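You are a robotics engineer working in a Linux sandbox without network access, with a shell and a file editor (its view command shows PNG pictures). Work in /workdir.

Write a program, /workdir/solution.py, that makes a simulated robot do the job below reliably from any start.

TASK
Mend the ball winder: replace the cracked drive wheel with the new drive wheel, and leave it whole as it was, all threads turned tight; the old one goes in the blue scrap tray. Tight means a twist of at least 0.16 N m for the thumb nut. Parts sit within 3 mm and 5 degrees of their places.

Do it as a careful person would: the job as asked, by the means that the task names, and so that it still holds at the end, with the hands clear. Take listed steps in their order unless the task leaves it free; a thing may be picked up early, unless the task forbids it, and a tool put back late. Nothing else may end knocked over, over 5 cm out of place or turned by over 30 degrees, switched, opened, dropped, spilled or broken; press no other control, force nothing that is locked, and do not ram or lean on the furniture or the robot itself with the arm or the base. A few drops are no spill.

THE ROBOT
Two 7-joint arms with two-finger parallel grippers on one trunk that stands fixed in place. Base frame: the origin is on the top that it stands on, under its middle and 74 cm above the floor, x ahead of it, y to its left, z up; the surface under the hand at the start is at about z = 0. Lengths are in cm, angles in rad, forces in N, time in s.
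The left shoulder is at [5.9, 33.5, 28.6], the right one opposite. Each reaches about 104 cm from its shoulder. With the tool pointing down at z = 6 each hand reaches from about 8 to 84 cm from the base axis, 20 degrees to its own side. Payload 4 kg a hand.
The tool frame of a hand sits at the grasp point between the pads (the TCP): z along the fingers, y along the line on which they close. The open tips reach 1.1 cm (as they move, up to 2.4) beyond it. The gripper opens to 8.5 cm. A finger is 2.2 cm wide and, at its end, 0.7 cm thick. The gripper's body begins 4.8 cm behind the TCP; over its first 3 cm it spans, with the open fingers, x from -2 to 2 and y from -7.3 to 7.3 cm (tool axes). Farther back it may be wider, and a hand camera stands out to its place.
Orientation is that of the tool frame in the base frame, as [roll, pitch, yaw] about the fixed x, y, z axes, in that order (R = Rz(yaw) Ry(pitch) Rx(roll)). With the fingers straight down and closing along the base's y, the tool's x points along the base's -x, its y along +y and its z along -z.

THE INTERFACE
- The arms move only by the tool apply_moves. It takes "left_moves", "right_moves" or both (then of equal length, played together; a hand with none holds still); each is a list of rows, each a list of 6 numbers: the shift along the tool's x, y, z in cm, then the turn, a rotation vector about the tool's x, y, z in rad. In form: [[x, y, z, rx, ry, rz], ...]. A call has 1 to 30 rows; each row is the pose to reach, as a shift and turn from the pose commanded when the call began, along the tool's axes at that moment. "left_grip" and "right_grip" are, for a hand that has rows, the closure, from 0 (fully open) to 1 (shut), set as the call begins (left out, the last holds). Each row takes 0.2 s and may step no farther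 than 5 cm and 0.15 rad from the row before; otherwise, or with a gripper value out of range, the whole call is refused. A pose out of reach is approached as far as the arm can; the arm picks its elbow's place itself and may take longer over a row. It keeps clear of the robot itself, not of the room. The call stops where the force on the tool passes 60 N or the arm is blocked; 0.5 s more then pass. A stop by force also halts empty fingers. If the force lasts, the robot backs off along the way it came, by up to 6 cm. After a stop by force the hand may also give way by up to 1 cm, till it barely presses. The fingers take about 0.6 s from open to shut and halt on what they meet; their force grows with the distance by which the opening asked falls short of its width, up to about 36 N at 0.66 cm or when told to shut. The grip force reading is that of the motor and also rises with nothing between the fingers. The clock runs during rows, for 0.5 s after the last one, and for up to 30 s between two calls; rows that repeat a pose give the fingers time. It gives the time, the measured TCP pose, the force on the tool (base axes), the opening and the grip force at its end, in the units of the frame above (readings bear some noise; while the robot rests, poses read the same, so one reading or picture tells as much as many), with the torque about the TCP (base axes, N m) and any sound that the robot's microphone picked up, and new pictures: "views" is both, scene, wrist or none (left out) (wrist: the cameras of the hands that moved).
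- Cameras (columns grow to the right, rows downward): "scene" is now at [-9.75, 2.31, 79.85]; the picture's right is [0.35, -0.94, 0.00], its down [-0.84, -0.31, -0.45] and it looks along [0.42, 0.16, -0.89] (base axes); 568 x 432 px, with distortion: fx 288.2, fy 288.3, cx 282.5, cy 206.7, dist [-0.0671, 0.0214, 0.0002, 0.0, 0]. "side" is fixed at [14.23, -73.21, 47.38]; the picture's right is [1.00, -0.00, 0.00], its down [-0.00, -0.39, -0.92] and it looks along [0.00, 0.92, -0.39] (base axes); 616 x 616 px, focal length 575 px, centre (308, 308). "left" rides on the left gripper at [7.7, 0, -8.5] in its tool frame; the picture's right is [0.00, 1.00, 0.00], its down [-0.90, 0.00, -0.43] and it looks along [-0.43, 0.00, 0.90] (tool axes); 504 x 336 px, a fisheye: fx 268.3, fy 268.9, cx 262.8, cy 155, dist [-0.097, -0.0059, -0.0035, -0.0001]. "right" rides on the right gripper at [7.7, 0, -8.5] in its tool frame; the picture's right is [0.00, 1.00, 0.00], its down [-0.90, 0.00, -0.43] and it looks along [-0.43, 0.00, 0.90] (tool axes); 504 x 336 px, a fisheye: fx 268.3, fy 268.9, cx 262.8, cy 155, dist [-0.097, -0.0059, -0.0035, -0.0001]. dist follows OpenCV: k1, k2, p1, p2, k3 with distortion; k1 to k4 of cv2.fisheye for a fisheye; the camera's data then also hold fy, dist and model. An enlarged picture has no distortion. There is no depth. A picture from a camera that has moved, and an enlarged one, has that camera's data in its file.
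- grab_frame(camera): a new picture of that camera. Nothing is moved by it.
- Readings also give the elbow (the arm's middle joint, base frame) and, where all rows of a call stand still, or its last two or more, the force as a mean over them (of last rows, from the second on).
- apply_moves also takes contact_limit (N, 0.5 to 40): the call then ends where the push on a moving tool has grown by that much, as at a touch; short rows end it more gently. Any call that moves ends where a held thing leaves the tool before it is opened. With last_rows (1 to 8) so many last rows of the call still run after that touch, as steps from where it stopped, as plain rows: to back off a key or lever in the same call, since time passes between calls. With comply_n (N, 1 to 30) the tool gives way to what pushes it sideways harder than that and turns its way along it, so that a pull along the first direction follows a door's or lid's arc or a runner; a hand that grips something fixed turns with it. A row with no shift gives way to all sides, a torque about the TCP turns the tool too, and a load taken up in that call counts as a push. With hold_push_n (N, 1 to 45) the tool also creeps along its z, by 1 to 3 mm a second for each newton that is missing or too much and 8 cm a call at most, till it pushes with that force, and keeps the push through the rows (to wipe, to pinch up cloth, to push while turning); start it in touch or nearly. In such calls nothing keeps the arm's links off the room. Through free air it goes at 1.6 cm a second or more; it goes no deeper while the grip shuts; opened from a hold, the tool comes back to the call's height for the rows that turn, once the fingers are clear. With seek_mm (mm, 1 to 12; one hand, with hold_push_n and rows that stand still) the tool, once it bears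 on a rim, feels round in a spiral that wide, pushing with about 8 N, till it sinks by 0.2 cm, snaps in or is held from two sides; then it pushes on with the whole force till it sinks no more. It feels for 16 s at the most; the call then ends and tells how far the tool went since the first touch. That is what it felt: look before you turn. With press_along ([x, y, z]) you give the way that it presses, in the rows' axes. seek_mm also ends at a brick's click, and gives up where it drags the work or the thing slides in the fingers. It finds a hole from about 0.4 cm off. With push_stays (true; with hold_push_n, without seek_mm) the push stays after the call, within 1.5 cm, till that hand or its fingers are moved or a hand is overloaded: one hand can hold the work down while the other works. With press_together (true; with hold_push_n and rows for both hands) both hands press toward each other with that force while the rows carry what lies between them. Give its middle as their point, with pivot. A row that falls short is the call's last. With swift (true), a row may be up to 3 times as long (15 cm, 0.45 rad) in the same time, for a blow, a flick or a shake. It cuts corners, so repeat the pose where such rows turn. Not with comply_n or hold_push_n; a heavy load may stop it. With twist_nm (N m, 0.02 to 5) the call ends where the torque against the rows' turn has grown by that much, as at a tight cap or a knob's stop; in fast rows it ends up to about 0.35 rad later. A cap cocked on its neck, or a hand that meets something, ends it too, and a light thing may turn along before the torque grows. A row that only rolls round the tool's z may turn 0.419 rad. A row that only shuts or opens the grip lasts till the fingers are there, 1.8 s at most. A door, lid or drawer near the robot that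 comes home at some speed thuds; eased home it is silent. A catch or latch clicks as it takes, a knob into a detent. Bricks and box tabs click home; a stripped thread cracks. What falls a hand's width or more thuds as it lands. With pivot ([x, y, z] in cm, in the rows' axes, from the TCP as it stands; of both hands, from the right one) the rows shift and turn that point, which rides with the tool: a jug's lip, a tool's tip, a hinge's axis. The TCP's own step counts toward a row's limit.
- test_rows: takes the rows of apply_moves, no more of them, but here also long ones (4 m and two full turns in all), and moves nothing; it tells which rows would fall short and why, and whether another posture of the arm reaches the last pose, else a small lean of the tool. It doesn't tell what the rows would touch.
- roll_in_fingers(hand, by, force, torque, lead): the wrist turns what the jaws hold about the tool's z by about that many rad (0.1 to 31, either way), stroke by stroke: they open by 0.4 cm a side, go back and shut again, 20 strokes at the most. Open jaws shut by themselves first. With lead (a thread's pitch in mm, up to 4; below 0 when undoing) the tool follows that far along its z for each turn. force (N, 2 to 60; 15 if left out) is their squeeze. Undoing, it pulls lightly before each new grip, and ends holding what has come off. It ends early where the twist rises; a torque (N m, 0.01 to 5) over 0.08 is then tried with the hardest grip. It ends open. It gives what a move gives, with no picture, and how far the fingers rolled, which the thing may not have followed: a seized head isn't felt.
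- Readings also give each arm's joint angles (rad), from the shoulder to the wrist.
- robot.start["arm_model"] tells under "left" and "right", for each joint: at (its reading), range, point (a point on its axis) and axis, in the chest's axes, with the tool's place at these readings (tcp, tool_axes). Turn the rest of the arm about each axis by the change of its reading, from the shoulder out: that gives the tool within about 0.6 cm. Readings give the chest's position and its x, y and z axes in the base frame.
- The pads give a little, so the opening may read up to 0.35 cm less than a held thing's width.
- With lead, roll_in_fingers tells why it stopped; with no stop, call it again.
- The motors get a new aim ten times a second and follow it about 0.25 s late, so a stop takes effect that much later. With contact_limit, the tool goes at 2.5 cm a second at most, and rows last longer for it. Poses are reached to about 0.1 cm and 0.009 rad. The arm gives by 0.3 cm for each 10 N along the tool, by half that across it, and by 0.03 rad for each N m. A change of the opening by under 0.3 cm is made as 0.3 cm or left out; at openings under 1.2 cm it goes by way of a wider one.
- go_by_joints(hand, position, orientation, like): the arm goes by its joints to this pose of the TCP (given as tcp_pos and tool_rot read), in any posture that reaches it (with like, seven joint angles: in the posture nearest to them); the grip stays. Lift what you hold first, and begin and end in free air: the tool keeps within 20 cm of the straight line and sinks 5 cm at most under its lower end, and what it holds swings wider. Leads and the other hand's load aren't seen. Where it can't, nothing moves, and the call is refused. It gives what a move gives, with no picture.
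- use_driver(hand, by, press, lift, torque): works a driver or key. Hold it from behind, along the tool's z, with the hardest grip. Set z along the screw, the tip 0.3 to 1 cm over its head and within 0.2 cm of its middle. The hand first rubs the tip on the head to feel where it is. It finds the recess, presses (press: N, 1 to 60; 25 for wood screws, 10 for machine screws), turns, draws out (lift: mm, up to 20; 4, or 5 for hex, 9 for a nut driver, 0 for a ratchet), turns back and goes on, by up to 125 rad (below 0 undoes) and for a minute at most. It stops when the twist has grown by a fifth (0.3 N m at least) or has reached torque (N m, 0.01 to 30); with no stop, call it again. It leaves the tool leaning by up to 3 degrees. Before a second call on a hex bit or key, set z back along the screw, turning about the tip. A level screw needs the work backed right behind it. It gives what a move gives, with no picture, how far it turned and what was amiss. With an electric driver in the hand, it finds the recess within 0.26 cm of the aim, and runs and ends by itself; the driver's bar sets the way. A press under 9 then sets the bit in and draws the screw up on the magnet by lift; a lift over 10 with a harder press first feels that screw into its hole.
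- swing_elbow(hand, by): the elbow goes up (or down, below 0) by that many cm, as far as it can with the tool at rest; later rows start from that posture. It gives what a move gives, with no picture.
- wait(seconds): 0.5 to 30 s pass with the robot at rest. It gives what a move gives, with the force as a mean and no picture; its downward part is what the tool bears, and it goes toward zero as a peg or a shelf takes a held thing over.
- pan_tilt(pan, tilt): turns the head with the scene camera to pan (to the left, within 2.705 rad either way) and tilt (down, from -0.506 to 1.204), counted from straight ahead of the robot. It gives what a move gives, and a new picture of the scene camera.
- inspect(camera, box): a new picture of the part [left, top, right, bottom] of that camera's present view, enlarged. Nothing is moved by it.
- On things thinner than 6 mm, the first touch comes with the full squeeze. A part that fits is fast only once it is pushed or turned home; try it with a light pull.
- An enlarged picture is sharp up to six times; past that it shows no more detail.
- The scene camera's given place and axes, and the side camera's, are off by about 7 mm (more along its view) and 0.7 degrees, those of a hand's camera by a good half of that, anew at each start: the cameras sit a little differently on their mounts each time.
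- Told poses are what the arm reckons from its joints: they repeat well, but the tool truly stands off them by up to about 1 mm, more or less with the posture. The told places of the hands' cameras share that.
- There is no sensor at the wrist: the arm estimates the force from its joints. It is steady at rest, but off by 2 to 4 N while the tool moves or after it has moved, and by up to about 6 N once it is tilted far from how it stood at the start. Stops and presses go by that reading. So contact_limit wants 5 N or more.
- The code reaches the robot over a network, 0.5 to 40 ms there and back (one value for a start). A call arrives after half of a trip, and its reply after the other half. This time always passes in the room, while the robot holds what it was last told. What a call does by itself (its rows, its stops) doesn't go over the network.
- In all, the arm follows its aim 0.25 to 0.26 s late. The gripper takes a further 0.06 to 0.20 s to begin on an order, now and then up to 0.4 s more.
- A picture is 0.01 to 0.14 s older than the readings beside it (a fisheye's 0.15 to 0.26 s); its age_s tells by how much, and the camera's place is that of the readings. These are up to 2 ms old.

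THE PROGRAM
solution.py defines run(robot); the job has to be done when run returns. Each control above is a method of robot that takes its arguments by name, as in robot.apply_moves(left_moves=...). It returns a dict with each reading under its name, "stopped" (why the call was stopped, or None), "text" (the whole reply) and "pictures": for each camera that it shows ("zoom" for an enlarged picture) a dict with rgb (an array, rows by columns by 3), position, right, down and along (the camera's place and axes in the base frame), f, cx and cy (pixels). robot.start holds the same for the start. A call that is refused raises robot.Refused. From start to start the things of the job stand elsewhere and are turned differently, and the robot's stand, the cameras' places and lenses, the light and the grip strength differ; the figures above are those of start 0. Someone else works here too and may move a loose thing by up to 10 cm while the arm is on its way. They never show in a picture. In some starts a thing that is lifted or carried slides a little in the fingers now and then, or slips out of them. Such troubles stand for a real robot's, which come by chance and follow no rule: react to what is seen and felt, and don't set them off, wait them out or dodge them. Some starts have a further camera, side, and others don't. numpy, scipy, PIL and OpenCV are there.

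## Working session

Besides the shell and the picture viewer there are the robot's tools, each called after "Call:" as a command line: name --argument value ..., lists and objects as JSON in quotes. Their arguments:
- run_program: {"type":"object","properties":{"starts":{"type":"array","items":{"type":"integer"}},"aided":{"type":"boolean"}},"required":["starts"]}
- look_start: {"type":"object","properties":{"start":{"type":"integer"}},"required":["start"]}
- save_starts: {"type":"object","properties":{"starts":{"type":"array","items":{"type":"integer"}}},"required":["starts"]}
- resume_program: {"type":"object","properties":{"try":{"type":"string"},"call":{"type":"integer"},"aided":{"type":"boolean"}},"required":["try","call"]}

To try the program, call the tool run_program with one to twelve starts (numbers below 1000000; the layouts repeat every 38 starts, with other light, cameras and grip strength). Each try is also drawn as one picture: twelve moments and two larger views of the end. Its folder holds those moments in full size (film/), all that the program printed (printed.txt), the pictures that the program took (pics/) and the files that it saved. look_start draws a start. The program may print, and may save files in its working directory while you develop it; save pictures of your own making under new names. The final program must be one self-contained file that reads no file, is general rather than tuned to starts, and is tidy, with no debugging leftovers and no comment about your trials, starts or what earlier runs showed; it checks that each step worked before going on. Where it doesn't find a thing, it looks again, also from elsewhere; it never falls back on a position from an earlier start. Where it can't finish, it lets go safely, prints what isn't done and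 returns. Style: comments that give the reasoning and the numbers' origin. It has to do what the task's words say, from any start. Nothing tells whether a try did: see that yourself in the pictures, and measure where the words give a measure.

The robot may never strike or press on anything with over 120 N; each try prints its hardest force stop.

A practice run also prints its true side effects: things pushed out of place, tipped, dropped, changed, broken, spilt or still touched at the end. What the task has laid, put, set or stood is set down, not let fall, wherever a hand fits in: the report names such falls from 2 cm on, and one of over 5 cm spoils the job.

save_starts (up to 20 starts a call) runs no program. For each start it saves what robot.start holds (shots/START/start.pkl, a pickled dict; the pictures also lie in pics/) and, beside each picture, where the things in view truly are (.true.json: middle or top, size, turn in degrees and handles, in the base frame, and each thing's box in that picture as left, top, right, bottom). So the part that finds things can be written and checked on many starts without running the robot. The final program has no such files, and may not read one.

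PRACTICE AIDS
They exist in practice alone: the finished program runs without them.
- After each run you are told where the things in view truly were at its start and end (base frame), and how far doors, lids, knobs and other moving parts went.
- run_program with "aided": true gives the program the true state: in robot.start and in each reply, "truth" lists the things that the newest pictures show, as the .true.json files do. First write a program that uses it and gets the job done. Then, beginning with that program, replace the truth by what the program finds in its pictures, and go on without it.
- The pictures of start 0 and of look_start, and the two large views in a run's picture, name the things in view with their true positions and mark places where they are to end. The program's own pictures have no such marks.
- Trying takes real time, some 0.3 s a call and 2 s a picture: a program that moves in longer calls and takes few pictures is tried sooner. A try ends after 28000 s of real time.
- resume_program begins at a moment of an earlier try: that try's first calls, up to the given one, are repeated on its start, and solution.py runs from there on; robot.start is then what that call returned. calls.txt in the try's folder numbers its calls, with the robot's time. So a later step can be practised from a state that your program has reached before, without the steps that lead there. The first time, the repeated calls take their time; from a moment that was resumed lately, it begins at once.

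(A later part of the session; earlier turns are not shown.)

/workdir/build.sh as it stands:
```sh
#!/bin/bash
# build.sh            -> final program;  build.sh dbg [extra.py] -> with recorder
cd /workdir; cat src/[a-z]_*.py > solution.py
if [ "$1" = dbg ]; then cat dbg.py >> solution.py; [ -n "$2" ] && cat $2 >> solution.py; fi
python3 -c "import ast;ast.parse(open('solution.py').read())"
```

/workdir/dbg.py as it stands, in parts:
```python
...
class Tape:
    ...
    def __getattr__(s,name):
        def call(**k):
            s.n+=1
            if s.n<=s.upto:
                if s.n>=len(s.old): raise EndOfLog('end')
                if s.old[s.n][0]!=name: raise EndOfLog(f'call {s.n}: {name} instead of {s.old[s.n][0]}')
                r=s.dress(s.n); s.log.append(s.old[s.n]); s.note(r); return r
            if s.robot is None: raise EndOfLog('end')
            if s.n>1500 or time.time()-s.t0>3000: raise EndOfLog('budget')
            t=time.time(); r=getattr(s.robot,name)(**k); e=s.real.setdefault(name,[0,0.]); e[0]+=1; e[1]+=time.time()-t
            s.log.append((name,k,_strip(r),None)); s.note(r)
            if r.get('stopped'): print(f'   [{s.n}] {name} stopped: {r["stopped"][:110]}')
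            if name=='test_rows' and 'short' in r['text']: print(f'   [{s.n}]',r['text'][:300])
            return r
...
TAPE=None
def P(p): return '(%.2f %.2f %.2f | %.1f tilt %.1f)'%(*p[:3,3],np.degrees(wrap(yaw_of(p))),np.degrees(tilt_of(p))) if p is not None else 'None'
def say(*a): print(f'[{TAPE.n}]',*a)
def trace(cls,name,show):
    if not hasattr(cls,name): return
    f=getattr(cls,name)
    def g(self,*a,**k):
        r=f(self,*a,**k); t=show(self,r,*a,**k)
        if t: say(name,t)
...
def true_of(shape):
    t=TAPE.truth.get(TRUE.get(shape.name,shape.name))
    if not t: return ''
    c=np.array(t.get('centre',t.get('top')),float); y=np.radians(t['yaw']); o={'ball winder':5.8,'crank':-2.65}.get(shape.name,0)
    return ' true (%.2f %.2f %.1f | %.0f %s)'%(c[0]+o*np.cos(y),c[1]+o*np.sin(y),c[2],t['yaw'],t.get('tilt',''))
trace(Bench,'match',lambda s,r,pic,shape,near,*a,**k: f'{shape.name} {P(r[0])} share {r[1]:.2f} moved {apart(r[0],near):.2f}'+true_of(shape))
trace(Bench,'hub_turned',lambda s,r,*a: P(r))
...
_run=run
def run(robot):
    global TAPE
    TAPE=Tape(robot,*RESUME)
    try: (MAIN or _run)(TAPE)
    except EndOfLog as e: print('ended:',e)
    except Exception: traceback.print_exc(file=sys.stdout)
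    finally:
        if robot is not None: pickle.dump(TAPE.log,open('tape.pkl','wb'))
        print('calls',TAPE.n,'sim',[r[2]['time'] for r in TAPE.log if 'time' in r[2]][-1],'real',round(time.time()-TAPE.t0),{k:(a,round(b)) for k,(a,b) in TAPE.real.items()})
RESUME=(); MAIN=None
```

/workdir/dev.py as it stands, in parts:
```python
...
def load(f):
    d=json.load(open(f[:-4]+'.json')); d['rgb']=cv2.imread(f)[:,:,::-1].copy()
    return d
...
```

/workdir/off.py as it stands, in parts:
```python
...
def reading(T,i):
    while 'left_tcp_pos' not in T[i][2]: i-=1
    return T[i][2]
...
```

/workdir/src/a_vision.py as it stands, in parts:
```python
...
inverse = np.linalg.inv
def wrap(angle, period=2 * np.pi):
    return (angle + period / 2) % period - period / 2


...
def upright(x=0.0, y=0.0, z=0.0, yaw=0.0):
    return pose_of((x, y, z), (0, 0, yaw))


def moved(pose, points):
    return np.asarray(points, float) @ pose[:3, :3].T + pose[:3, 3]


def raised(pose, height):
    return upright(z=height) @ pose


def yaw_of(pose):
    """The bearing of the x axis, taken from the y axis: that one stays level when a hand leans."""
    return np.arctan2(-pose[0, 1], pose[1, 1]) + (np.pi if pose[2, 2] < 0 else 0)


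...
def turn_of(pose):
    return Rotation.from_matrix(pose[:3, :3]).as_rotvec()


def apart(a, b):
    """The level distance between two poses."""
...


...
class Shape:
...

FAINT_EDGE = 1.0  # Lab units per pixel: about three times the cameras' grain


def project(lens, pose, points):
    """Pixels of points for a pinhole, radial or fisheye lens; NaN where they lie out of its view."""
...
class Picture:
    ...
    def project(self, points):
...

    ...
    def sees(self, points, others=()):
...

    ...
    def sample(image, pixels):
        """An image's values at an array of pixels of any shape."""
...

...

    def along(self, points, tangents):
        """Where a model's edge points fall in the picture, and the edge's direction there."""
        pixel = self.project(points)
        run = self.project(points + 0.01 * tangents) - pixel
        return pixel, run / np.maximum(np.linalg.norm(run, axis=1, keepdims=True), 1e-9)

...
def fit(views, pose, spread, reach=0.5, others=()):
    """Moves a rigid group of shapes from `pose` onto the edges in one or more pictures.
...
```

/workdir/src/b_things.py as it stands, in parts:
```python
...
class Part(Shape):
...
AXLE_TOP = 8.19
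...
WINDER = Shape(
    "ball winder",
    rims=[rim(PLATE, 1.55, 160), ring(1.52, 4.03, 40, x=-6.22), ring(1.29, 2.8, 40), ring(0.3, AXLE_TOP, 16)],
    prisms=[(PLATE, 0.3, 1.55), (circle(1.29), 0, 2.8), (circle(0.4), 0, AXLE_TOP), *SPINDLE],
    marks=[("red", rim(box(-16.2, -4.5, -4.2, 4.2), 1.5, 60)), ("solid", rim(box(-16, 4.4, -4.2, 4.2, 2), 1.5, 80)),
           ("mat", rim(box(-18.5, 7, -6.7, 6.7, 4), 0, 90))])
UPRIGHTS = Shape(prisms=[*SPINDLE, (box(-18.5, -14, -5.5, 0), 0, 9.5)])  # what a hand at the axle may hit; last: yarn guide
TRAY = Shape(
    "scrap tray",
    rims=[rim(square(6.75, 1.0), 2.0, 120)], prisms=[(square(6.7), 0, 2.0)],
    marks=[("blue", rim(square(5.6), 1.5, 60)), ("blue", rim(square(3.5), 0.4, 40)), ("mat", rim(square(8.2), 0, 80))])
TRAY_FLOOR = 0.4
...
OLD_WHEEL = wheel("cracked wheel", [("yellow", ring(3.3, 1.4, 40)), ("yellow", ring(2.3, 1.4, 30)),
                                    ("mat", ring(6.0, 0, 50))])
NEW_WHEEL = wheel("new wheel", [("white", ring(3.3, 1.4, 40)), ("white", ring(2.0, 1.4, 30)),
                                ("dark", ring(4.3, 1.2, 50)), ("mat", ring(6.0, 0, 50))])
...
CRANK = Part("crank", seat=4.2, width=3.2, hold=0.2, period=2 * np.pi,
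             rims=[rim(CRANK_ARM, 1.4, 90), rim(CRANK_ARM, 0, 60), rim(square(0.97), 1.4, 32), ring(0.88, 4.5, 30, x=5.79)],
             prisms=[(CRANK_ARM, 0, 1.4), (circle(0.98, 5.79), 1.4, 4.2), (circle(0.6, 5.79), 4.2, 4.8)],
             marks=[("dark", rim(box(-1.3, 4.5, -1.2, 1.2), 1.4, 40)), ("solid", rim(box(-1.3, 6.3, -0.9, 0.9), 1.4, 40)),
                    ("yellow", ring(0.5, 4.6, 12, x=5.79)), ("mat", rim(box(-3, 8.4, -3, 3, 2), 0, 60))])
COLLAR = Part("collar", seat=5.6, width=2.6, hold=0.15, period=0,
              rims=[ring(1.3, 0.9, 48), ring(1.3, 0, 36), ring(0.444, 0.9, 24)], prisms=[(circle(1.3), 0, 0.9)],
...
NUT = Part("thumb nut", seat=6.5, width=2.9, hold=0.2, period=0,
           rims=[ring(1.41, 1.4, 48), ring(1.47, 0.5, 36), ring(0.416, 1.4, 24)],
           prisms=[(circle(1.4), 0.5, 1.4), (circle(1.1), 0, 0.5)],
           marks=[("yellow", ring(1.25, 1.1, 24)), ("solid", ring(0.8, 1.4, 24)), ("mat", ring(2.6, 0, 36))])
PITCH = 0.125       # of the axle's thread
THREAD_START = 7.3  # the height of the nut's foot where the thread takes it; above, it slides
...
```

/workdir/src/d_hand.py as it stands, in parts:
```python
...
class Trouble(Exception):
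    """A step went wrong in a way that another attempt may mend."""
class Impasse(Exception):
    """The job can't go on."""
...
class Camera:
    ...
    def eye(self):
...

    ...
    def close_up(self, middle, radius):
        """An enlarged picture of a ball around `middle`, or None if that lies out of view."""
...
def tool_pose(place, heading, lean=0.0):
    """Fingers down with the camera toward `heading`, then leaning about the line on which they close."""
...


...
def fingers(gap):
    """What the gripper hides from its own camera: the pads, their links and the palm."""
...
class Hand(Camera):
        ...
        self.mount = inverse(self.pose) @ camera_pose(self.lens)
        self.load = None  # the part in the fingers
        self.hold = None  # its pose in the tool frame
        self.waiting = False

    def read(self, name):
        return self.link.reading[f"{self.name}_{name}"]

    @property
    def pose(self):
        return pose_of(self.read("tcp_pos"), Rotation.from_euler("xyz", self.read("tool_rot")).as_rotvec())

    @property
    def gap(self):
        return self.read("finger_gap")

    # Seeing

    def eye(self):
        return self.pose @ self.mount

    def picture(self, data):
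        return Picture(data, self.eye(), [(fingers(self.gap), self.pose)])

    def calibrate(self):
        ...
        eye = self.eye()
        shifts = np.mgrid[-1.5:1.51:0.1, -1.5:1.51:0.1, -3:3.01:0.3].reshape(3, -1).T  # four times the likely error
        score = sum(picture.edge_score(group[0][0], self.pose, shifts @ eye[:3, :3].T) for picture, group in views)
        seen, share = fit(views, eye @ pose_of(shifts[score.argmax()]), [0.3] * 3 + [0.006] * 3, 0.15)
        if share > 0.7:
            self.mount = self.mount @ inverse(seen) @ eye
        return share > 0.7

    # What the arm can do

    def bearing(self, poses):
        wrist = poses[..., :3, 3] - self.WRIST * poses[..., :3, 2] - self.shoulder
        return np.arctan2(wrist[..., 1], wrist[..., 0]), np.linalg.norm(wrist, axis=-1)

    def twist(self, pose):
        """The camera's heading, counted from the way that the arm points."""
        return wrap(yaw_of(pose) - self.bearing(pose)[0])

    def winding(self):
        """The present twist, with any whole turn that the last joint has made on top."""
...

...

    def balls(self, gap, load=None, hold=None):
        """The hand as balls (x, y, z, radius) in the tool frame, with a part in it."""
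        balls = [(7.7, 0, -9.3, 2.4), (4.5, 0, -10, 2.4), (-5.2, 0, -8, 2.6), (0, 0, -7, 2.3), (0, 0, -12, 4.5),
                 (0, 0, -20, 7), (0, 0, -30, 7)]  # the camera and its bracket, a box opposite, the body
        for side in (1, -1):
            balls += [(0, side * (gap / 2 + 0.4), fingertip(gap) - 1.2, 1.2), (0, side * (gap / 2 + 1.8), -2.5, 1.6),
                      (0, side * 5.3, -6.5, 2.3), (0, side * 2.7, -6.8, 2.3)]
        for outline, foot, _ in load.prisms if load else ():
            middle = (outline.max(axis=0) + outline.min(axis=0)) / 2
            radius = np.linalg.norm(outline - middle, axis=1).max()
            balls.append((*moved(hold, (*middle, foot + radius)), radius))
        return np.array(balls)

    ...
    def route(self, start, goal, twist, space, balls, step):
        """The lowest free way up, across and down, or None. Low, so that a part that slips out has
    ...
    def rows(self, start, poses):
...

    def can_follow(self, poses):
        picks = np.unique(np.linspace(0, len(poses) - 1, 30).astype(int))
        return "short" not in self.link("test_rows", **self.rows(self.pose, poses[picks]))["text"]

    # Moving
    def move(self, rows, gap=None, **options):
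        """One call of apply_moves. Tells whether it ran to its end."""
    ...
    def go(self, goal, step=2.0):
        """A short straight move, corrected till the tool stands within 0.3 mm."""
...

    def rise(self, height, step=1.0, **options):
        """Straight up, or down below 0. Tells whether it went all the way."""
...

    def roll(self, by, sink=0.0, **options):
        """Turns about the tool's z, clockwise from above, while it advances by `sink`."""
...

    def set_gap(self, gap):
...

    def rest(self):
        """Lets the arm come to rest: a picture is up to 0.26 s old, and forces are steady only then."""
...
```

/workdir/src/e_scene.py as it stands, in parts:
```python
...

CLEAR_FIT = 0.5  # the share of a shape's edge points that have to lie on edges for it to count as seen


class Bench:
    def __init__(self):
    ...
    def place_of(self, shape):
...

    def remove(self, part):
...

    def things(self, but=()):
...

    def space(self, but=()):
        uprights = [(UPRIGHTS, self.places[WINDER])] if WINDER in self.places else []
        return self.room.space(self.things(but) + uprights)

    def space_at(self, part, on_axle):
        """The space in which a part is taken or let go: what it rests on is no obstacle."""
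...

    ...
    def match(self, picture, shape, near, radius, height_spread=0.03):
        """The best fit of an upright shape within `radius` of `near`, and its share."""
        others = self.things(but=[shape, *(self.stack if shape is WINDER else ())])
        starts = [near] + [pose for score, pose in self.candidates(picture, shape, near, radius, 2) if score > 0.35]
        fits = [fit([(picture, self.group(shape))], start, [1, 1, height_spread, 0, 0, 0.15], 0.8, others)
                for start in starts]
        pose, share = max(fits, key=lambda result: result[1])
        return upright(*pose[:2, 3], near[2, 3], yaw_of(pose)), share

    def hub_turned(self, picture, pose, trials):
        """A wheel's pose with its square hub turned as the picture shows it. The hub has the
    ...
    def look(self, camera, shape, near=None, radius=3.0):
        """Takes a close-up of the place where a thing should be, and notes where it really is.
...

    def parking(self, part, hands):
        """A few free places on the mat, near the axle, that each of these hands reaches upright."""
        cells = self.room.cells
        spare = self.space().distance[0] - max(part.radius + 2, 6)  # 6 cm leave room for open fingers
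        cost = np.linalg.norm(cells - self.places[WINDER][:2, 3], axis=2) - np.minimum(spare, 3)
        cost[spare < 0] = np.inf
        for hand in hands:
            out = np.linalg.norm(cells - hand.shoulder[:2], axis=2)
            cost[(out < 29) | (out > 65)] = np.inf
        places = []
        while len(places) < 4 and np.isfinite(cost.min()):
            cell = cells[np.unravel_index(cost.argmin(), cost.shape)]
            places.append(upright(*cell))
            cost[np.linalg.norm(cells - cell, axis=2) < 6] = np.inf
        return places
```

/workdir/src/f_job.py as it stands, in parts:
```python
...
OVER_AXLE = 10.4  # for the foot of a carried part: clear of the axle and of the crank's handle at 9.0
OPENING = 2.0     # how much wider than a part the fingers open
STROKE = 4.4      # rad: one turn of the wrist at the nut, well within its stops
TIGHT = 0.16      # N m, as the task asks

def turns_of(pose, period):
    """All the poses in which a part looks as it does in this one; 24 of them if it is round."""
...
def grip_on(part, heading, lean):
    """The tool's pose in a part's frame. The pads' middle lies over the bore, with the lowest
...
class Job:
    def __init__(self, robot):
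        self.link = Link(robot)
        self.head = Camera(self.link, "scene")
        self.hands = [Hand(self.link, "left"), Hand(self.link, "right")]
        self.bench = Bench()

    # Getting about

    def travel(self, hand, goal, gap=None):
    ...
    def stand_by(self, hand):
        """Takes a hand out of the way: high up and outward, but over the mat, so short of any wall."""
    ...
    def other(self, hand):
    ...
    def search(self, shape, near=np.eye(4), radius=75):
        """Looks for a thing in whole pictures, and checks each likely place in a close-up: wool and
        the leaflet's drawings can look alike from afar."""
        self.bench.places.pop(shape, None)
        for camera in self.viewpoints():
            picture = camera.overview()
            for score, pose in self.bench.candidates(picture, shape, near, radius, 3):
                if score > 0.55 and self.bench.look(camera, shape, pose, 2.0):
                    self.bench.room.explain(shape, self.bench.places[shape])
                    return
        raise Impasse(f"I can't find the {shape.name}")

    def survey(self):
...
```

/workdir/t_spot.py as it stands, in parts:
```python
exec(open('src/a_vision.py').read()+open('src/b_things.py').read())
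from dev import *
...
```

```bash
cd /workdir; python3 - <<'E'
import re
def sub(f,a,b):
    s=open(f).read(); assert s.count(a)==1,(f,a,s.count(a)); open(f,'w').write(s.replace(a,b))
sub('src/a_vision.py','''    return np.arctan2(-pose[0, 1], pose[1, 1]) + (np.pi if pose[2, 2] < 0 else 0)''',
'''    return np.arctan2(-pose[..., 0, 1], pose[..., 1, 1]) + np.pi * (pose[..., 2, 2] < 0)''')
sub('src/a_vision.py','''    def along(self, points, tangents):''','''    def colour_score(self, marks, pose):
        """The score that `spot` gives, for one pose."""
        shares = []
        for colour, points in marks:
            points = moved(pose, points[:, :3])
            seen = self.sees(points)
            shares.append(self.sample(self.colours[colour], self.project(points))[seen].mean() if seen.any() else 0.3)
        return np.prod(np.maximum(shares, 0.03)) ** (1 / len(marks))

    def along(self, points, tangents):''')
sub('src/d_hand.py','''        return Picture(data, self.eye(), [(fingers(self.gap), self.pose)])
''','''        load = [(self.load, self.pose @ self.hold)] if self.load else []
        return Picture(data, self.eye(), [(fingers(self.gap), self.pose), *load])
''')
sub('src/d_hand.py','''    # What the arm can do
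''','''    def check_hold(self):
        """Looks at the part in the fingers and notes where it really sits. One view shows depth
        poorly, so its height and tilt are taken as they were at the grasp while that fits."""
        held = self.pose @ self.hold
        picture = self.close_up(moved(held, (0, 0, 1)), min(self.load.radius, 4.5) + 1.5)
        picture.blinds.pop()
        frame = upright(*held[:3, 3], yaw_of(self.pose))
        views = [(picture, [(self.load, inverse(frame) @ held)])]
        firm, firm_share = fit(views, frame, [0.1, 0.03, 0.01, 0.003, 0.003, 0.01], 0.2)
        slid, slid_share = fit(views, frame, [0.5, 0.03, 0.5, 0.01, 0.2, 0.02], 0.6)
        say('HOLD', self.load.name, 'firm', D(frame, firm), round(firm_share, 2), 'slid', D(frame, slid), round(slid_share, 2), 'exp', P(held), true_of(self.load))
        if max(firm_share, slid_share) < CLEAR_FIT:
            raise Trouble(f"the {self.load.name} sits askew in the fingers")
        seen = slid if slid_share > firm_share + 0.1 else firm
        self.hold = inverse(self.pose) @ seen @ inverse(frame) @ held

    # What the arm can do
''')
sub('src/d_hand.py','''    def balls(self, gap''','''    def strain(self, poses, space, balls):
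        """How ill each of these poses suits the arm, with the way up from it: 0 if it suits well,
        infinite if it is out of reach, beyond the wrist's stop or too near something."""
        slack = np.minimum(self.slack(poses), self.slack(raised(poses, 8)))
        twist, clearance = np.abs(self.twist(poses)), space.clearance(poses, balls)
        cost = np.maximum(5 - slack, 0) / 3 + 2 * np.maximum(twist - 2, 0) + np.maximum(2 - clearance, 0)
        return np.where((slack > 0) & (twist < self.TWIST) & (clearance > 0.5), cost, np.inf)

    def balls(self, gap''')
sub('src/e_scene.py','''CLEAR_FIT = 0.5  # the share of a shape's edge points that have to lie on edges for it to count as seen


''','')
sub('src/a_vision.py','''FAINT_EDGE = 1.0  # Lab units per pixel: about three times the cameras' grain
''','''FAINT_EDGE = 1.0  # Lab units per pixel: about three times the cameras' grain
CLEAR_FIT = 0.5   # the share of a shape's edge points that have to lie on edges for it to count as seen
''')
sub('src/e_scene.py','''    def space(self, but=()):
        uprights = [(UPRIGHTS, self.places[WINDER])] if WINDER in self.places else []
        return self.room.space(self.things(but) + uprights)
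''','''    def space(self, but=()):
        uprights = [(UPRIGHTS, self.places[WINDER])] if WINDER in self.places else []
        handle = [(HANDLE, self.place_of(CRANK))] if CRANK in self.stack and CRANK not in but[:1] else []
        return self.room.space(self.things(but) + uprights + handle)
''')
sub('src/b_things.py','''COLLAR = Part(''','''HANDLE = Shape(prisms=CRANK.prisms[1:])
COLLAR = Part(''')
sub('src/e_scene.py','''        pose, share = max(fits, key=lambda result: result[1])
        return upright(''','''        pose, share = max(fits, key=lambda result: result[1] + picture.colour_score(shape.marks, result[0]))
        return upright(''')
sub('src/e_scene.py','''    def parking(self''','''    def check_stack(self, picture):
        """Notes how the wheel and the crank, which turn freely on the axle, stand in a close-up of
        the winder. The crank takes the wheel along."""
        winder = self.places[WINDER]
        wheels = [part for part in self.stack if part in (OLD_WHEEL, NEW_WHEEL)]
        if CRANK in self.stack:
            others = self.things(but=[CRANK])
            for turn in np.arange(24) * np.pi / 12:
                pose, share = fit([(picture, [(CRANK, np.eye(4))])], self.place_of(CRANK) @ upright(yaw=turn),
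                                  [0.04, 0.04, 0.02, 0, 0, 0.2], 0.8, others)
                if share > CLEAR_FIT:
                    break
            else:
                return
            say('crank', P(pose), round(share, 2), turn, true_of(CRANK))
        elif wheels:
            pose = self.hub_turned(picture, self.place_of(wheels[0]), (-0.15, 0, 0.15))
        for part in self.stack:
            if part.period:
                self.stack[part] = upright(z=part.seat, yaw=yaw_of(pose) - yaw_of(winder))

    def parking(self''')
s=open('src/f_job.py').read()
s=s.replace('''OPENING = 2.0 ''','''HOVER = 6.2       # from this high over a grip the hand's camera has the part in the middle of its view
OPENING = 2.0 ''')
s=s.replace('''        self.bench = Bench()
''','''        self.bench = Bench()
        self.crank_yaw = None  # how the crank stood on the winder
''')
s+='''
    def locate(self, hand, shape):
        """Checks from close by where a thing is. Tells whether it is still within 3 cm of where it
        was; if not, somebody has moved it, and it is looked for."""
        before = self.bench.places[shape]
        picture = self.bench.look(hand, shape)
        if picture is None:
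            picture = self.bench.look(hand, shape, radius=11)
        if picture is None:
            self.search(shape)
            return False
        if shape is WINDER:
            self.bench.check_stack(picture)
        return apart(before, self.bench.places[shape]) < 3

    # Choosing a grip

    def grips(self, part, goals, to_axle):
        """The ways to take a part so that it can be brought to one of the goals, best first. A hand
        leans only where it has to: near its own shoulder, or at the end of its reach."""
        bench, ways = self.bench, []
        place, on_axle = bench.place_of(part), part in bench.stack
        here, there = bench.space_at(part, on_axle), bench.space_at(part, to_axle)
        leans = {NUT: [0] if on_axle else [0, 0.15, -0.15], COLLAR: [0, 0.15, -0.15]}.get(part, np.arange(-4, 5) * 0.11)
        headings = np.arange(0, 2 * np.pi - 0.01, min(part.period, np.pi) or np.pi / 12)
        for hand in self.hands:
            for heading in headings:
                for lean in leans:
                    grip = grip_on(part, heading, lean)
                    balls = hand.balls(part.width + OPENING, part, inverse(grip))
                    cost = hand.strain((place @ grip)[None], here, hand.balls(part.width + OPENING))
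                    cost = cost + hand.strain(goals @ grip, there, balls) + 6 * abs(lean) + 0.7 * hand.waiting
                    cost += 0.01 * np.arange(len(goals)) + 0.1 * abs(hand.twist(place @ grip))
                    ways.append((cost.min(), hand, grip, goals[cost.argmin()]))
        return [way[1:] for way in sorted(ways, key=lambda way: way[0]) if np.isfinite(way[0])]

    def choose(self, part, goals, to_axle):
        """The best of these ways that the robot confirms from end to end, as (hand, grip), or None."""
        place, space = self.bench.place_of(part), self.bench.space(but=[part])
        for hand, grip, goal in self.grips(part, goals, to_axle)[:12]:
            self.stand_by(self.other(hand))
            start, end = place @ grip, goal @ grip
            over_start, over_end = raised(start, HOVER), raised(end, OVER_AXLE - part.seat if to_axle else 3)
            reach = hand.route(hand.pose, over_start, hand.winding(), space, hand.balls(part.width + OPENING), 4)
            carry = hand.route(start, over_end, hand.twist(start), space, hand.balls(part.width, part, inverse(grip)), 4)
            if reach is not None and carry is not None and hand.can_follow(reach, [start], carry, [end]):
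                say('CHOSE', hand.name, part.name, 'lean', round(turn_of(inverse(tool_pose((0,0,0), yaw_of(grip))) @ grip)[1], 2), 'twist', hand.twist(start).round(2), hand.twist(end).round(2), 'slack', hand.slack(start).round(1), hand.slack(end).round(1), P(goal))
                return hand, grip
        return None

    # Taking and leaving

    def take(self, part, goals, to_axle=False):
        """Grips a part so that it can go to one of the goals. Gives the hand, or None if there is no
        such grip."""
        bench = self.bench
        for _ in range(5):
            way = self.choose(part, goals, to_axle)
            if way is None:
                return None
            hand, grip = way
            expected = bench.place_of(part)
            self.travel(hand, raised(expected @ grip, HOVER), part.width + OPENING)
            if not self.locate(hand, WINDER if part in bench.stack else part):
                continue
            place = bench.place_of(part)
            turned = wrap(yaw_of(place) - yaw_of(expected), part.period) if part.period else 0
            place = upright(*place[:3, 3], yaw_of(expected) + turned)
            if abs(turned) < 0.1 and apart(place, expected) < 1:
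                self.grasp(hand, part, place, grip)
                return hand
        raise Trouble(f"the {part.name} doesn't stay where I see it")

    def grasp(self, hand, part, place, grip):
        hand.go(raised(place @ grip, HOVER - 1))
        if not hand.rise((place @ grip)[2, 3] - hand.pose[2, 3], 0.5, contact_limit=TOUCH):
            raise Trouble(f"the fingers have touched something over the {part.name}")
        hand.go(place @ grip)
        hand.set_gap(0)
        say('gap', hand.gap)
        if abs(hand.gap - part.width) > 0.4:
            raise Trouble(f"the fingers have missed the {part.name}")
        # The pads have drawn the part to the middle between them, and squared it.
        aside = moved(inverse(hand.pose), place[:3, 3])[1] * hand.pose[:3, 1]
        hand.hold = inverse(hand.pose) @ upright(*(place[:3, 3] - aside), yaw_of(hand.pose) - yaw_of(grip))
        hand.load = part

    def lift(self, hand):
        """Draws the gripped part straight up, off the axle if it sits there."""
        height = OVER_AXLE - hand.held[2, 3] if hand.load in self.bench.stack else 1.5
        self.bench.remove(hand.load)
        if not hand.rise(height, 0.5, contact_limit=15):
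            raise Trouble(f"the {hand.load.name} doesn't come free")

    def aim(self, hand, goals, to_axle):
        """Of these poses for the part in the fingers, the one that suits the arm best."""
        balls = hand.balls(hand.load.width + OPENING, hand.load, hand.hold)
        poses = goals @ inverse(hand.hold)
        cost = hand.strain(poses, self.bench.space_at(hand.load, to_axle), balls) + 0.01 * np.arange(len(goals))
        cost += 0.1 * np.abs(hand.twist(poses) - hand.winding())
        if not np.isfinite(cost.min()):
            raise Trouble(f"the {hand.name} hand can't bring the {hand.load.name} there")
        return goals[cost.argmin()]

    def bring(self, hand, goals, height, onto=None):
        """Carries the part in the fingers till its foot is `height` over one of the goals, and
        gives that goal. With `onto`, the goals are poses on that thing, which is checked from there."""
        for _ in range(4):
            base = self.bench.places[onto] if onto else np.eye(4)
            goal = self.aim(hand, base @ goals, onto is WINDER)
            self.travel(hand, raised(goal, height) @ inverse(hand.hold))
            hand.check_hold()
            if onto is None:
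                return goal
            if self.locate(hand, onto):
                seen = self.bench.places[onto]
                if onto is TRAY:  # its four sides look alike
                    seen = upright(*seen[:3, 3], yaw_of(base))
                return seen @ inverse(base) @ goal
        raise Trouble(f"the {onto.name} doesn't stay where I see it")

    def let_go(self, hand):
        """Opens the fingers and draws them straight up. Gives the pose in which the part was left."""
        part, place = hand.load, hand.held
        hand.load = None
        hand.set_gap(part.width + OPENING)
        hand.rise(HOVER + 0.3, 1.5)
        hand.rest()
        return place

    def set_down(self, hand, goals, onto=None):
        part = hand.load
        goal = self.bring(hand, goals, 5 if onto else 3, onto)
        hand.go(raised(goal, 2.4 if onto else 1.5) @ inverse(hand.hold))
        hand.rise(goal[2, 3] - 0.15 - hand.held[2, 3], 0.2, contact_limit=TOUCH)
        say('down', P(hand.held), hand.read('force'))
        if hand.held[2, 3] > goal[2, 3] + 0.5:
            raise Trouble(f"something lies under the {part.name}")
        left = self.let_go(hand)
        self.bench.places[part] = upright(*left[:2, 3], goal[2, 3], yaw_of(left))
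        if not self.bench.look(hand, part, radius=1.5):
            raise Trouble(f"the {part.name} doesn't lie where I left it")

    def parking(self, part, hands):
        return np.vstack([np.zeros((0, 4, 4)), *(turns_of(place, 0) for place in self.bench.parking(part, hands))])

    def fetch(self, part, goals, onto):
        """Lifts a part with a hand that can bring it to one of the goals. Where neither can do
        both, one hand first sets it down where both reach it."""
        for _ in range(3):
            hand = self.take(part, self.bench.places[onto] @ goals, onto is WINDER)
            if hand:
                self.lift(hand)
                return hand
            between = self.parking(part, self.hands)
            hand = self.take(part, between) if len(between) else None
            if hand is None:
                break
            self.lift(hand)
            self.set_down(hand, between)
        raise Impasse(f"I can't reach the {part.name}")

    # The thumb nut

    def stroke(self, hand, by):
        """Turns the nut by one sweep of the wrist, clockwise above 0, following its thread."""
        hand.load = None
        hand.set_gap(NUT.width + 1.1)
        hand.roll(hand.winding() - by / 2)
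        hand.set_gap(0)
        if abs(hand.gap - NUT.width) > 0.4:
            raise Trouble("the fingers have missed the thumb nut")
        return hand.roll(by, sink=by * PITCH / (2 * np.pi), twist_nm=0.6 if by < 0 else 0.2)

    def unscrew(self, hand):
        """Sweeps of the wrist are the quick way; the robot's own rolling feels when the nut is off."""
        for _ in range(int((THREAD_START - hand.held[2, 3]) / PITCH * 2 * np.pi / STROKE) - 1):
            self.stroke(hand, -STROKE)
            say('stroke', hand.gap, hand.read('force'), hand.read('ft_torque'), hand.read('tcp_pos'))
        hand.set_gap(NUT.width + 0.8)
        hand.roll(hand.winding())
        for _ in range(5):
            reply = self.link("roll_in_fingers", hand=hand.name, by=-12, lead=-10 * PITCH, force=20)
            say('rolled', hand.gap, hand.read('tcp_pos'), hand.winding(), reply['stopped'])
            if "come off" in (reply["stopped"] or ""):
                hand.set_gap(0)
                hand.load = NUT
                return
        raise Trouble("the thumb nut doesn't come off its thread")

    def screw_on(self, hand):
        for _ in range(int((hand.held[2, 3] - NUT.seat) / PITCH * 2 * np.pi / STROKE) - 1):
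            if not self.stroke(hand, STROKE):
                break
            say('stroke', hand.gap, hand.read('force'), hand.read('ft_torque'), hand.read('tcp_pos'))
        hand.load = None
        hand.set_gap(NUT.width + 0.8)
        hand.roll(hand.winding())
        for _ in range(5):
            reply = self.link("roll_in_fingers", hand=hand.name, by=12, lead=10 * PITCH, force=20, torque=0.25)
            say('rolled', hand.gap, hand.read('tcp_pos'), hand.winding(), reply['stopped'])
            if reply["stopped"]:
                break
        for _ in range(6):
            hand.set_gap(0)
            hand.roll(0.06)
            hand.rest()
            loaded = hand.read("ft_torque")[2]
            hand.set_gap(NUT.width + 0.8)
            hand.rest()
            say('tight', loaded - hand.read("ft_torque")[2])
            if abs(loaded - hand.read("ft_torque")[2]) > TIGHT + 0.06:
                break
        hand.load = NUT
        self.let_go(hand)

    # The steps

    def take_off(self, part):
        hands = [hand for hand in self.hands if hand.slack(self.bench.place_of(part) @ grip_on(part, 0, 0)) > 0]
        goals = np.vstack([self.parking(part, [hand]) for hand in hands])
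        hand = self.take(part, goals)
        if hand is None:
            raise Impasse(f"I can't reach the {part.name}")
        if self.crank_yaw is None:
            self.crank_yaw = yaw_of(self.bench.stack[CRANK])
        if part is NUT:
            self.unscrew(hand)
        self.lift(hand)
        self.set_down(hand, self.parking(part, [hand]))

    def scrap(self, part):
        goals = turns_of(upright(z=TRAY_FLOOR), 0)
        self.set_down(self.fetch(part, goals, TRAY), goals, TRAY)

    def put_on(self, part):
        seat = THREAD_START if part is NUT else part.seat
        goals = turns_of(upright(z=seat, yaw=self.crank_yaw), part.period)
        hand = self.fetch(part, goals, WINDER)
        goal = self.bring(hand, goals, OVER_AXLE - seat, WINDER)
        if part is CRANK:
            goal = goal @ upright(yaw=wrap(yaw_of(self.bench.place_of(NEW_WHEEL)) - yaw_of(goal), np.pi / 2))
        hand.go(raised(goal, AXLE_TOP + 0.5 - seat) @ inverse(hand.hold))
        hand.rise(seat - 0.1 - hand.held[2, 3], 0.25, contact_limit=TOUCH)
        say('on', P(hand.held), P(goal), hand.read('force'))
        if hand.held[2, 3] > seat + 0.25:
            down = [float(value) for value in -hand.pose[2, :3]]
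            hand.move({f"{hand.name}_moves": [[0] * 6] * 5}, hold_push_n=8, seek_mm=3, press_along=down)
            say('sought', P(hand.held), hand.read('force'), self.link.reading['text'][-400:])
        held = hand.held
        if part is NUT:
            self.screw_on(hand)
        else:
            self.let_go(hand)
        self.bench.stack[part] = upright(z=part.seat, yaw=yaw_of(held) - yaw_of(self.bench.places[WINDER]))
        self.locate(hand, WINDER)

    def mend(self):
        self.survey()
        for step, part in [(self.take_off, NUT), (self.take_off, COLLAR), (self.take_off, CRANK), (self.scrap, OLD_WHEEL),
                           (self.put_on, NEW_WHEEL), (self.put_on, CRANK), (self.put_on, COLLAR), (self.put_on, NUT)]:
            say('=====', step.__name__, part.name)
            step(part)
        for hand in self.hands:
            self.stand_by(hand)
'''
s=s.replace('''TIGHT = 0.16 ''','''TOUCH = 7.0       # N: just over the 2 to 4 N by which the force reading wanders in a move
TIGHT = 0.16 ''')
open('src/f_job.py','w').write(s)
sub('src/d_hand.py','''    @property
    def gap(self):''','''    @property
    def held(self):
        return self.pose @ self.hold

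    @property
    def gap(self):''')
sub('src/d_hand.py','''    def can_follow(self, poses):
        picks = np.unique(np.linspace(0, len(poses) - 1, 30).astype(int))
        return "short" not in self.link("test_rows", **self.rows(self.pose, poses[picks]))["text"]
''','''    def can_follow(self, *legs):
        """Asks the robot; a call takes 30 rows, so long legs are thinned out."""
        count = 30 if len(legs) == 1 else 14
        poses = np.vstack([np.array(leg)[np.unique(np.linspace(len(leg) - 1, 0, count).astype(int))] for leg in legs])
        return "short" not in self.link("test_rows", **self.rows(self.pose, poses))["text"]
''')
open('src/z_run.py','w').write('''

def run(robot):
    Job(robot).mend()
''')
s=open('dbg.py').read()
s=s.replace("""print(f'   [{s.n}] {name} stopped: {r["stopped"][:110]}')""","""say(f'   {name} stopped: {r["stopped"][:150]}')""")
s=s.replace("""print(f'   [{s.n}]',r['text'][:300])""","""say('  ',r['text'][:300])""")
s=s.replace("""def say(*a): print(f'[{TAPE.n}]',*a)""","""def say(*a):
    if TAPE.robot is None: print(f'[{TAPE.n}]',*a)
    else:
        with open('log.txt','a') as f: print(f'[{TAPE.n}]',*a,file=f)
def D(a,b):
    d=inverse(a)@b; return '(%.2f %.2f %.2f | %.1f %.1f %.1f)'%(*d[:3,3],*np.degrees(turn_of(d)))""")
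s=s.replace("except Exception: traceback.print_exc(file=sys.stdout)","except Exception as e: say(traceback.format_exc()); print('EXC',repr(e))")
s=s.replace("""round(time.time()-TAPE.t0),{k:(a,round(b)) for k,(a,b) in TAPE.real.items()})""","round(time.time()-TAPE.t0))")
s=s.replace("f'{shape.name} {P(r[0])} share {r[1]:.2f} moved","f'{shape.name} {P(r[0])} share {r[1]:.2f} col {pic.colour_score(shape.marks,r[0]):.2f} moved")
open('dbg.py','w').write(s)
E
./build.sh dbg; cat > replay.py <<'E'
# replay.py RUN : runs the present code offline on a tape, as far as the calls agree
import sys,glob
src=''.join(open(f).read() for f in sorted(glob.glob('/workdir/src/[a-z]_*.py')))+open('/workdir/dbg.py').read()
open('/tmp/replayed.py','w').write(src)
exec(compile(src,'/tmp/replayed.py','exec'))
RESUME=('/workdir/runs/'+sys.argv[1],int(sys.argv[2]) if len(sys.argv)>2 else 99999)
if len(sys.argv)>3: exec(open(sys.argv[3]).read())
run(None)
E
time python3 replay.py 013_start0
```

```text
[7] calibrate left True [ 7.121  0.087 -7.348] [-0.3484 -0.3459  1.5426]
[15] calibrate right True [ 7.409 -0.046 -8.264] [-0.3511 -0.3429  1.5454]
[20] match ball winder (24.29 7.94 0.00 | -41.0 tilt 0.0) share 0.64 col 0.89 moved 0.63 true (25.44 8.57 6.9 | -40 0)
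[22] match scrap tray (19.90 35.07 0.00 | -0.2 tilt 0.0) share 0.47 col 0.82 moved 1.14 true (20.20 35.00 0.4 | -90 )
[23] match scrap tray (20.17 31.03 0.00 | -1.1 tilt 0.0) share 0.60 col 0.66 moved 1.23 true (20.20 35.00 0.4 | -90 )
[25] match new wheel (12.82 -16.77 0.00 | 0.5 tilt 0.0) share 0.99 col 0.86 moved 0.42 true (14.30 -16.30 1.4 | 150 0)
[25] ===== take_off thumb nut
[26] CHOSE left thumb nut lean 0.0 twist -0.3 1.79 slack 7.6 11.0 (17.00 -1.50 0.00 | 60.0 tilt 0.0)
ended: call 27: test_rows instead of apply_moves
calls 27 sim 17.7 real 5
real	0m6.160s
user	0m6.187s
sys	0m0.741s
```

```bash
cd /workdir; python3 - <<'E'
def sub(f,a,b):
    s=open(f).read(); assert s.count(a)==1,(f,a,s.count(a)); open(f,'w').write(s.replace(a,b))
sub('src/f_job.py',"if score > 0.55 and self.bench.look","if score > 0.7 and self.bench.look")
E
cat > ed.py <<'E'
def sub(f,a,b):
    f='/workdir/src/'+f if '/' not in f else f
    s=open(f).read(); assert s.count(a)==1,(f,a,s.count(a)); open(f,'w').write(s.replace(a,b))
E
./build.sh dbg
```

```text
(no output)
```

Call:
run_program --starts '[0,1,5,6]' --aided true

```text
start 0: the program ran to its end; ended at 407 s after 92 calls; force stops 0; side effects: ball winder nut is still touched; picture: runs/014_start0/film.png
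truly, at the start (base frame, cm): ball winder base middle [21.0, 12.3, 6.9], turned -40.0 degrees; drive wheel middle [14.3, -16.3, 1.4], turned 150.0 degrees; crank middle [27.4, 6.8, 6.6], turned -40.0 degrees; collar middle [25.4, 8.5, 6.1], turned -40.0 degrees; thumb nut middle [25.4, 8.5, 7.2], turned -40.0 degrees; cracked drive wheel middle [25.4, 8.5, 4.2], turned -40.0 degrees; blue scrap tray top [20.2, 35.0, 0.4], turned -90.0 degrees; wound wool ball middle [55.5, 60.0, 3.2], turned 10.0 degrees; wound wool ball middle [46.5, 43.0, 3.2], turned -40.0 degrees; wound wool ball middle [28.5, 58.0, 3.2], turned -90.0 degrees; leaflet middle [52.1, 5.0, 13.3], turned -84.0 degrees
truly, at the end (base frame, cm): ball winder base middle [21.1, 12.2, 6.9], turned -40.0 degrees; drive wheel middle [14.3, -16.3, 1.4], turned 150.0 degrees; crank middle [27.5, 6.8, 6.6], turned -40.0 degrees; collar middle [25.5, 8.5, 6.1], turned -40.0 degrees; thumb nut middle [25.5, 8.5, 8.0], turned -11.0 degrees; cracked drive wheel middle [25.5, 8.5, 4.2], turned -40.0 degrees; blue scrap tray top [20.2, 35.0, 0.4], turned -90.0 degrees; leaflet middle [52.1, 5.0, 13.3], turned -84.0 degrees; scrap tray middle [20.2, 35.0, 1.0], turned -90.0 degrees; wound wool ball middle [28.5, -48.0, 3.2], turned 60.0 degrees; wound wool ball middle [46.5, -33.0, 3.2], turned 110.0 degrees; wound wool ball middle [55.5, -50.0, 3.2], turned 160.0 degrees; wound wool ball middle [46.5, 43.0, 3.2], turned -40.0 degrees
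EXC Trouble("the thumb nut doesn't come off its thread")
calls 92 sim 406.9 real 511

start 1: the program ran to its end; ended at 379 s after 260 calls; force stops 0; side effects: none; picture: runs/014_start1/film.png
truly, at the start (base frame, cm): ball winder base middle [19.4, 1.9, 6.9], turned -138.0 degrees; drive wheel middle [19.9, -18.4, 1.4], turned -115.0 degrees; crank middle [13.2, -3.7, 6.6], turned -138.0 degrees; collar middle [15.1, -1.9, 6.1], turned -138.0 degrees; thumb nut middle [15.1, -1.9, 7.2], turned -138.0 degrees; cracked drive wheel middle [15.1, -1.9, 4.2], turned -138.0 degrees; blue scrap tray top [20.2, 25.0, 0.4], turned -90.0 degrees; leaflet middle [49.7, -6.6, 13.3], turned -72.0 degrees; wound wool ball middle [46.5, 33.0, 3.2], turned -40.0 degrees; scrap tray middle [20.2, 25.0, 1.0], turned -90.0 degrees; wound wool ball middle [46.5, -43.0, 3.2], turned 110.0 degrees
truly, at the end (base frame, cm): ball winder base middle [19.4, 1.9, 6.9], turned -138.0 degrees; drive wheel middle [33.6, -12.1, 1.4], turned -45.0 degrees; crank middle [31.7, -22.9, 2.4], turned -135.0 degrees; collar middle [3.9, -15.0, 0.5], turned -165.0 degrees; thumb nut middle [25.5, -8.5, 0.7], turned -99.0 degrees; cracked drive wheel middle [20.6, 25.0, 1.8], turned -121.0 degrees; blue scrap tray top [20.2, 25.0, 0.4], turned -90.0 degrees; leaflet middle [49.7, -6.6, 13.3], turned -72.0 degrees; wound wool ball middle [46.5, -43.0, 3.2], turned 110.0 degrees; wound wool ball middle [28.5, -58.0, 3.2], turned 60.0 degrees; scrap tray middle [20.2, 25.0, 1.0], turned -90.0 degrees; wound wool ball middle [55.5, -60.0, 3.2], turned 160.0 degrees
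EXC Impasse("I can't reach the new wheel")
calls 260 sim 378.7 real 408

start 5: the program ran to its end; ended at 337 s after 251 calls; force stops 0; side effects: none; picture: runs/014_start5/film.png
truly, at the start (base frame, cm): ball winder base middle [12.5, 4.7, 6.9], turned 83.0 degrees; drive wheel middle [22.7, 33.5, 1.4], turned -6.0 degrees; crank middle [13.5, 13.0, 6.6], turned 83.0 degrees; collar middle [13.2, 10.4, 6.1], turned 83.0 degrees; thumb nut middle [13.2, 10.4, 7.2], turned 83.0 degrees; cracked drive wheel middle [13.2, 10.4, 4.2], turned 83.0 degrees; blue scrap tray top [4.8, -20.0, 0.4], turned 90.0 degrees
truly, at the end (base frame, cm): ball winder base middle [12.5, 4.7, 6.9], turned 84.0 degrees; drive wheel middle [24.5, 0.1, 1.4], turned 60.0 degrees; crank middle [26.7, 22.6, 2.4], turned 75.0 degrees; collar middle [1.6, 19.0, 0.5], turned 99.0 degrees; thumb nut middle [27.0, 8.0, 0.7], turned 160.0 degrees; cracked drive wheel middle [4.8, -20.0, 1.8], turned 120.0 degrees; blue scrap tray top [4.8, -20.0, 0.4], turned 90.0 degrees; scrap tray middle [4.8, -20.0, 1.0], turned 90.0 degrees; wound wool ball middle [-3.5, 63.0, 3.2], turned -120.0 degrees
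EXC Impasse("I can't reach the new wheel")
calls 251 sim 337.2 real 363

start 6: the program ran to its end; ended at 306 s after 246 calls; force stops 0; side effects: none; picture: runs/014_start6/film.png
truly, at the start (base frame, cm): ball winder base middle [12.9, -5.8, 6.9], turned -92.0 degrees; drive wheel middle [26.7, -46.4, 1.4], turned 140.0 degrees; crank middle [12.7, -14.2, 6.6], turned -92.0 degrees; collar middle [12.8, -11.6, 6.1], turned -92.0 degrees; thumb nut middle [12.8, -11.6, 7.2], turned -92.0 degrees; cracked drive wheel middle [12.8, -11.6, 4.2], turned -92.0 degrees; blue scrap tray top [25.2, 15.0, 0.4], turned -90.0 degrees; wound wool ball middle [33.5, -68.0, 3.2], turned 60.0 degrees; wound wool ball middle [51.5, -53.0, 3.2], turned 110.0 degrees; leaflet middle [58.6, -12.9, 13.3], turned -89.0 degrees; wound wool ball middle [60.5, -70.0, 3.2], turned 160.0 degrees; wound wool ball middle [51.5, 23.0, 3.2], turned -40.0 degrees
truly, at the end (base frame, cm): ball winder base middle [12.9, -5.8, 6.9], turned -92.0 degrees; drive wheel middle [25.5, -2.9, 1.4], turned -135.0 degrees; crank middle [22.6, -29.5, 2.4], turned -1.0 degrees; collar middle [23.1, -19.5, 0.5], turned 1.0 degrees; thumb nut middle [27.1, -11.5, 0.7], turned -140.0 degrees; cracked drive wheel middle [26.3, 14.9, 1.8], turned -1.0 degrees; blue scrap tray top [25.2, 15.0, 0.4], turned -90.0 degrees; scrap tray middle [25.2, 15.0, 1.0], turned -90.0 degrees; leaflet middle [58.6, -12.9, 13.3], turned -89.0 degrees; wound wool ball middle [33.5, 38.0, 3.2], turned -90.0 degrees; wound wool ball middle [51.5, 23.0, 3.2], turned -40.0 degrees; wound wool ball middle [60.5, 40.0, 3.2], turned 10.0 degrees
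EXC Impasse("I can't reach the new wheel")
calls 246 sim 306.4 real 335
```

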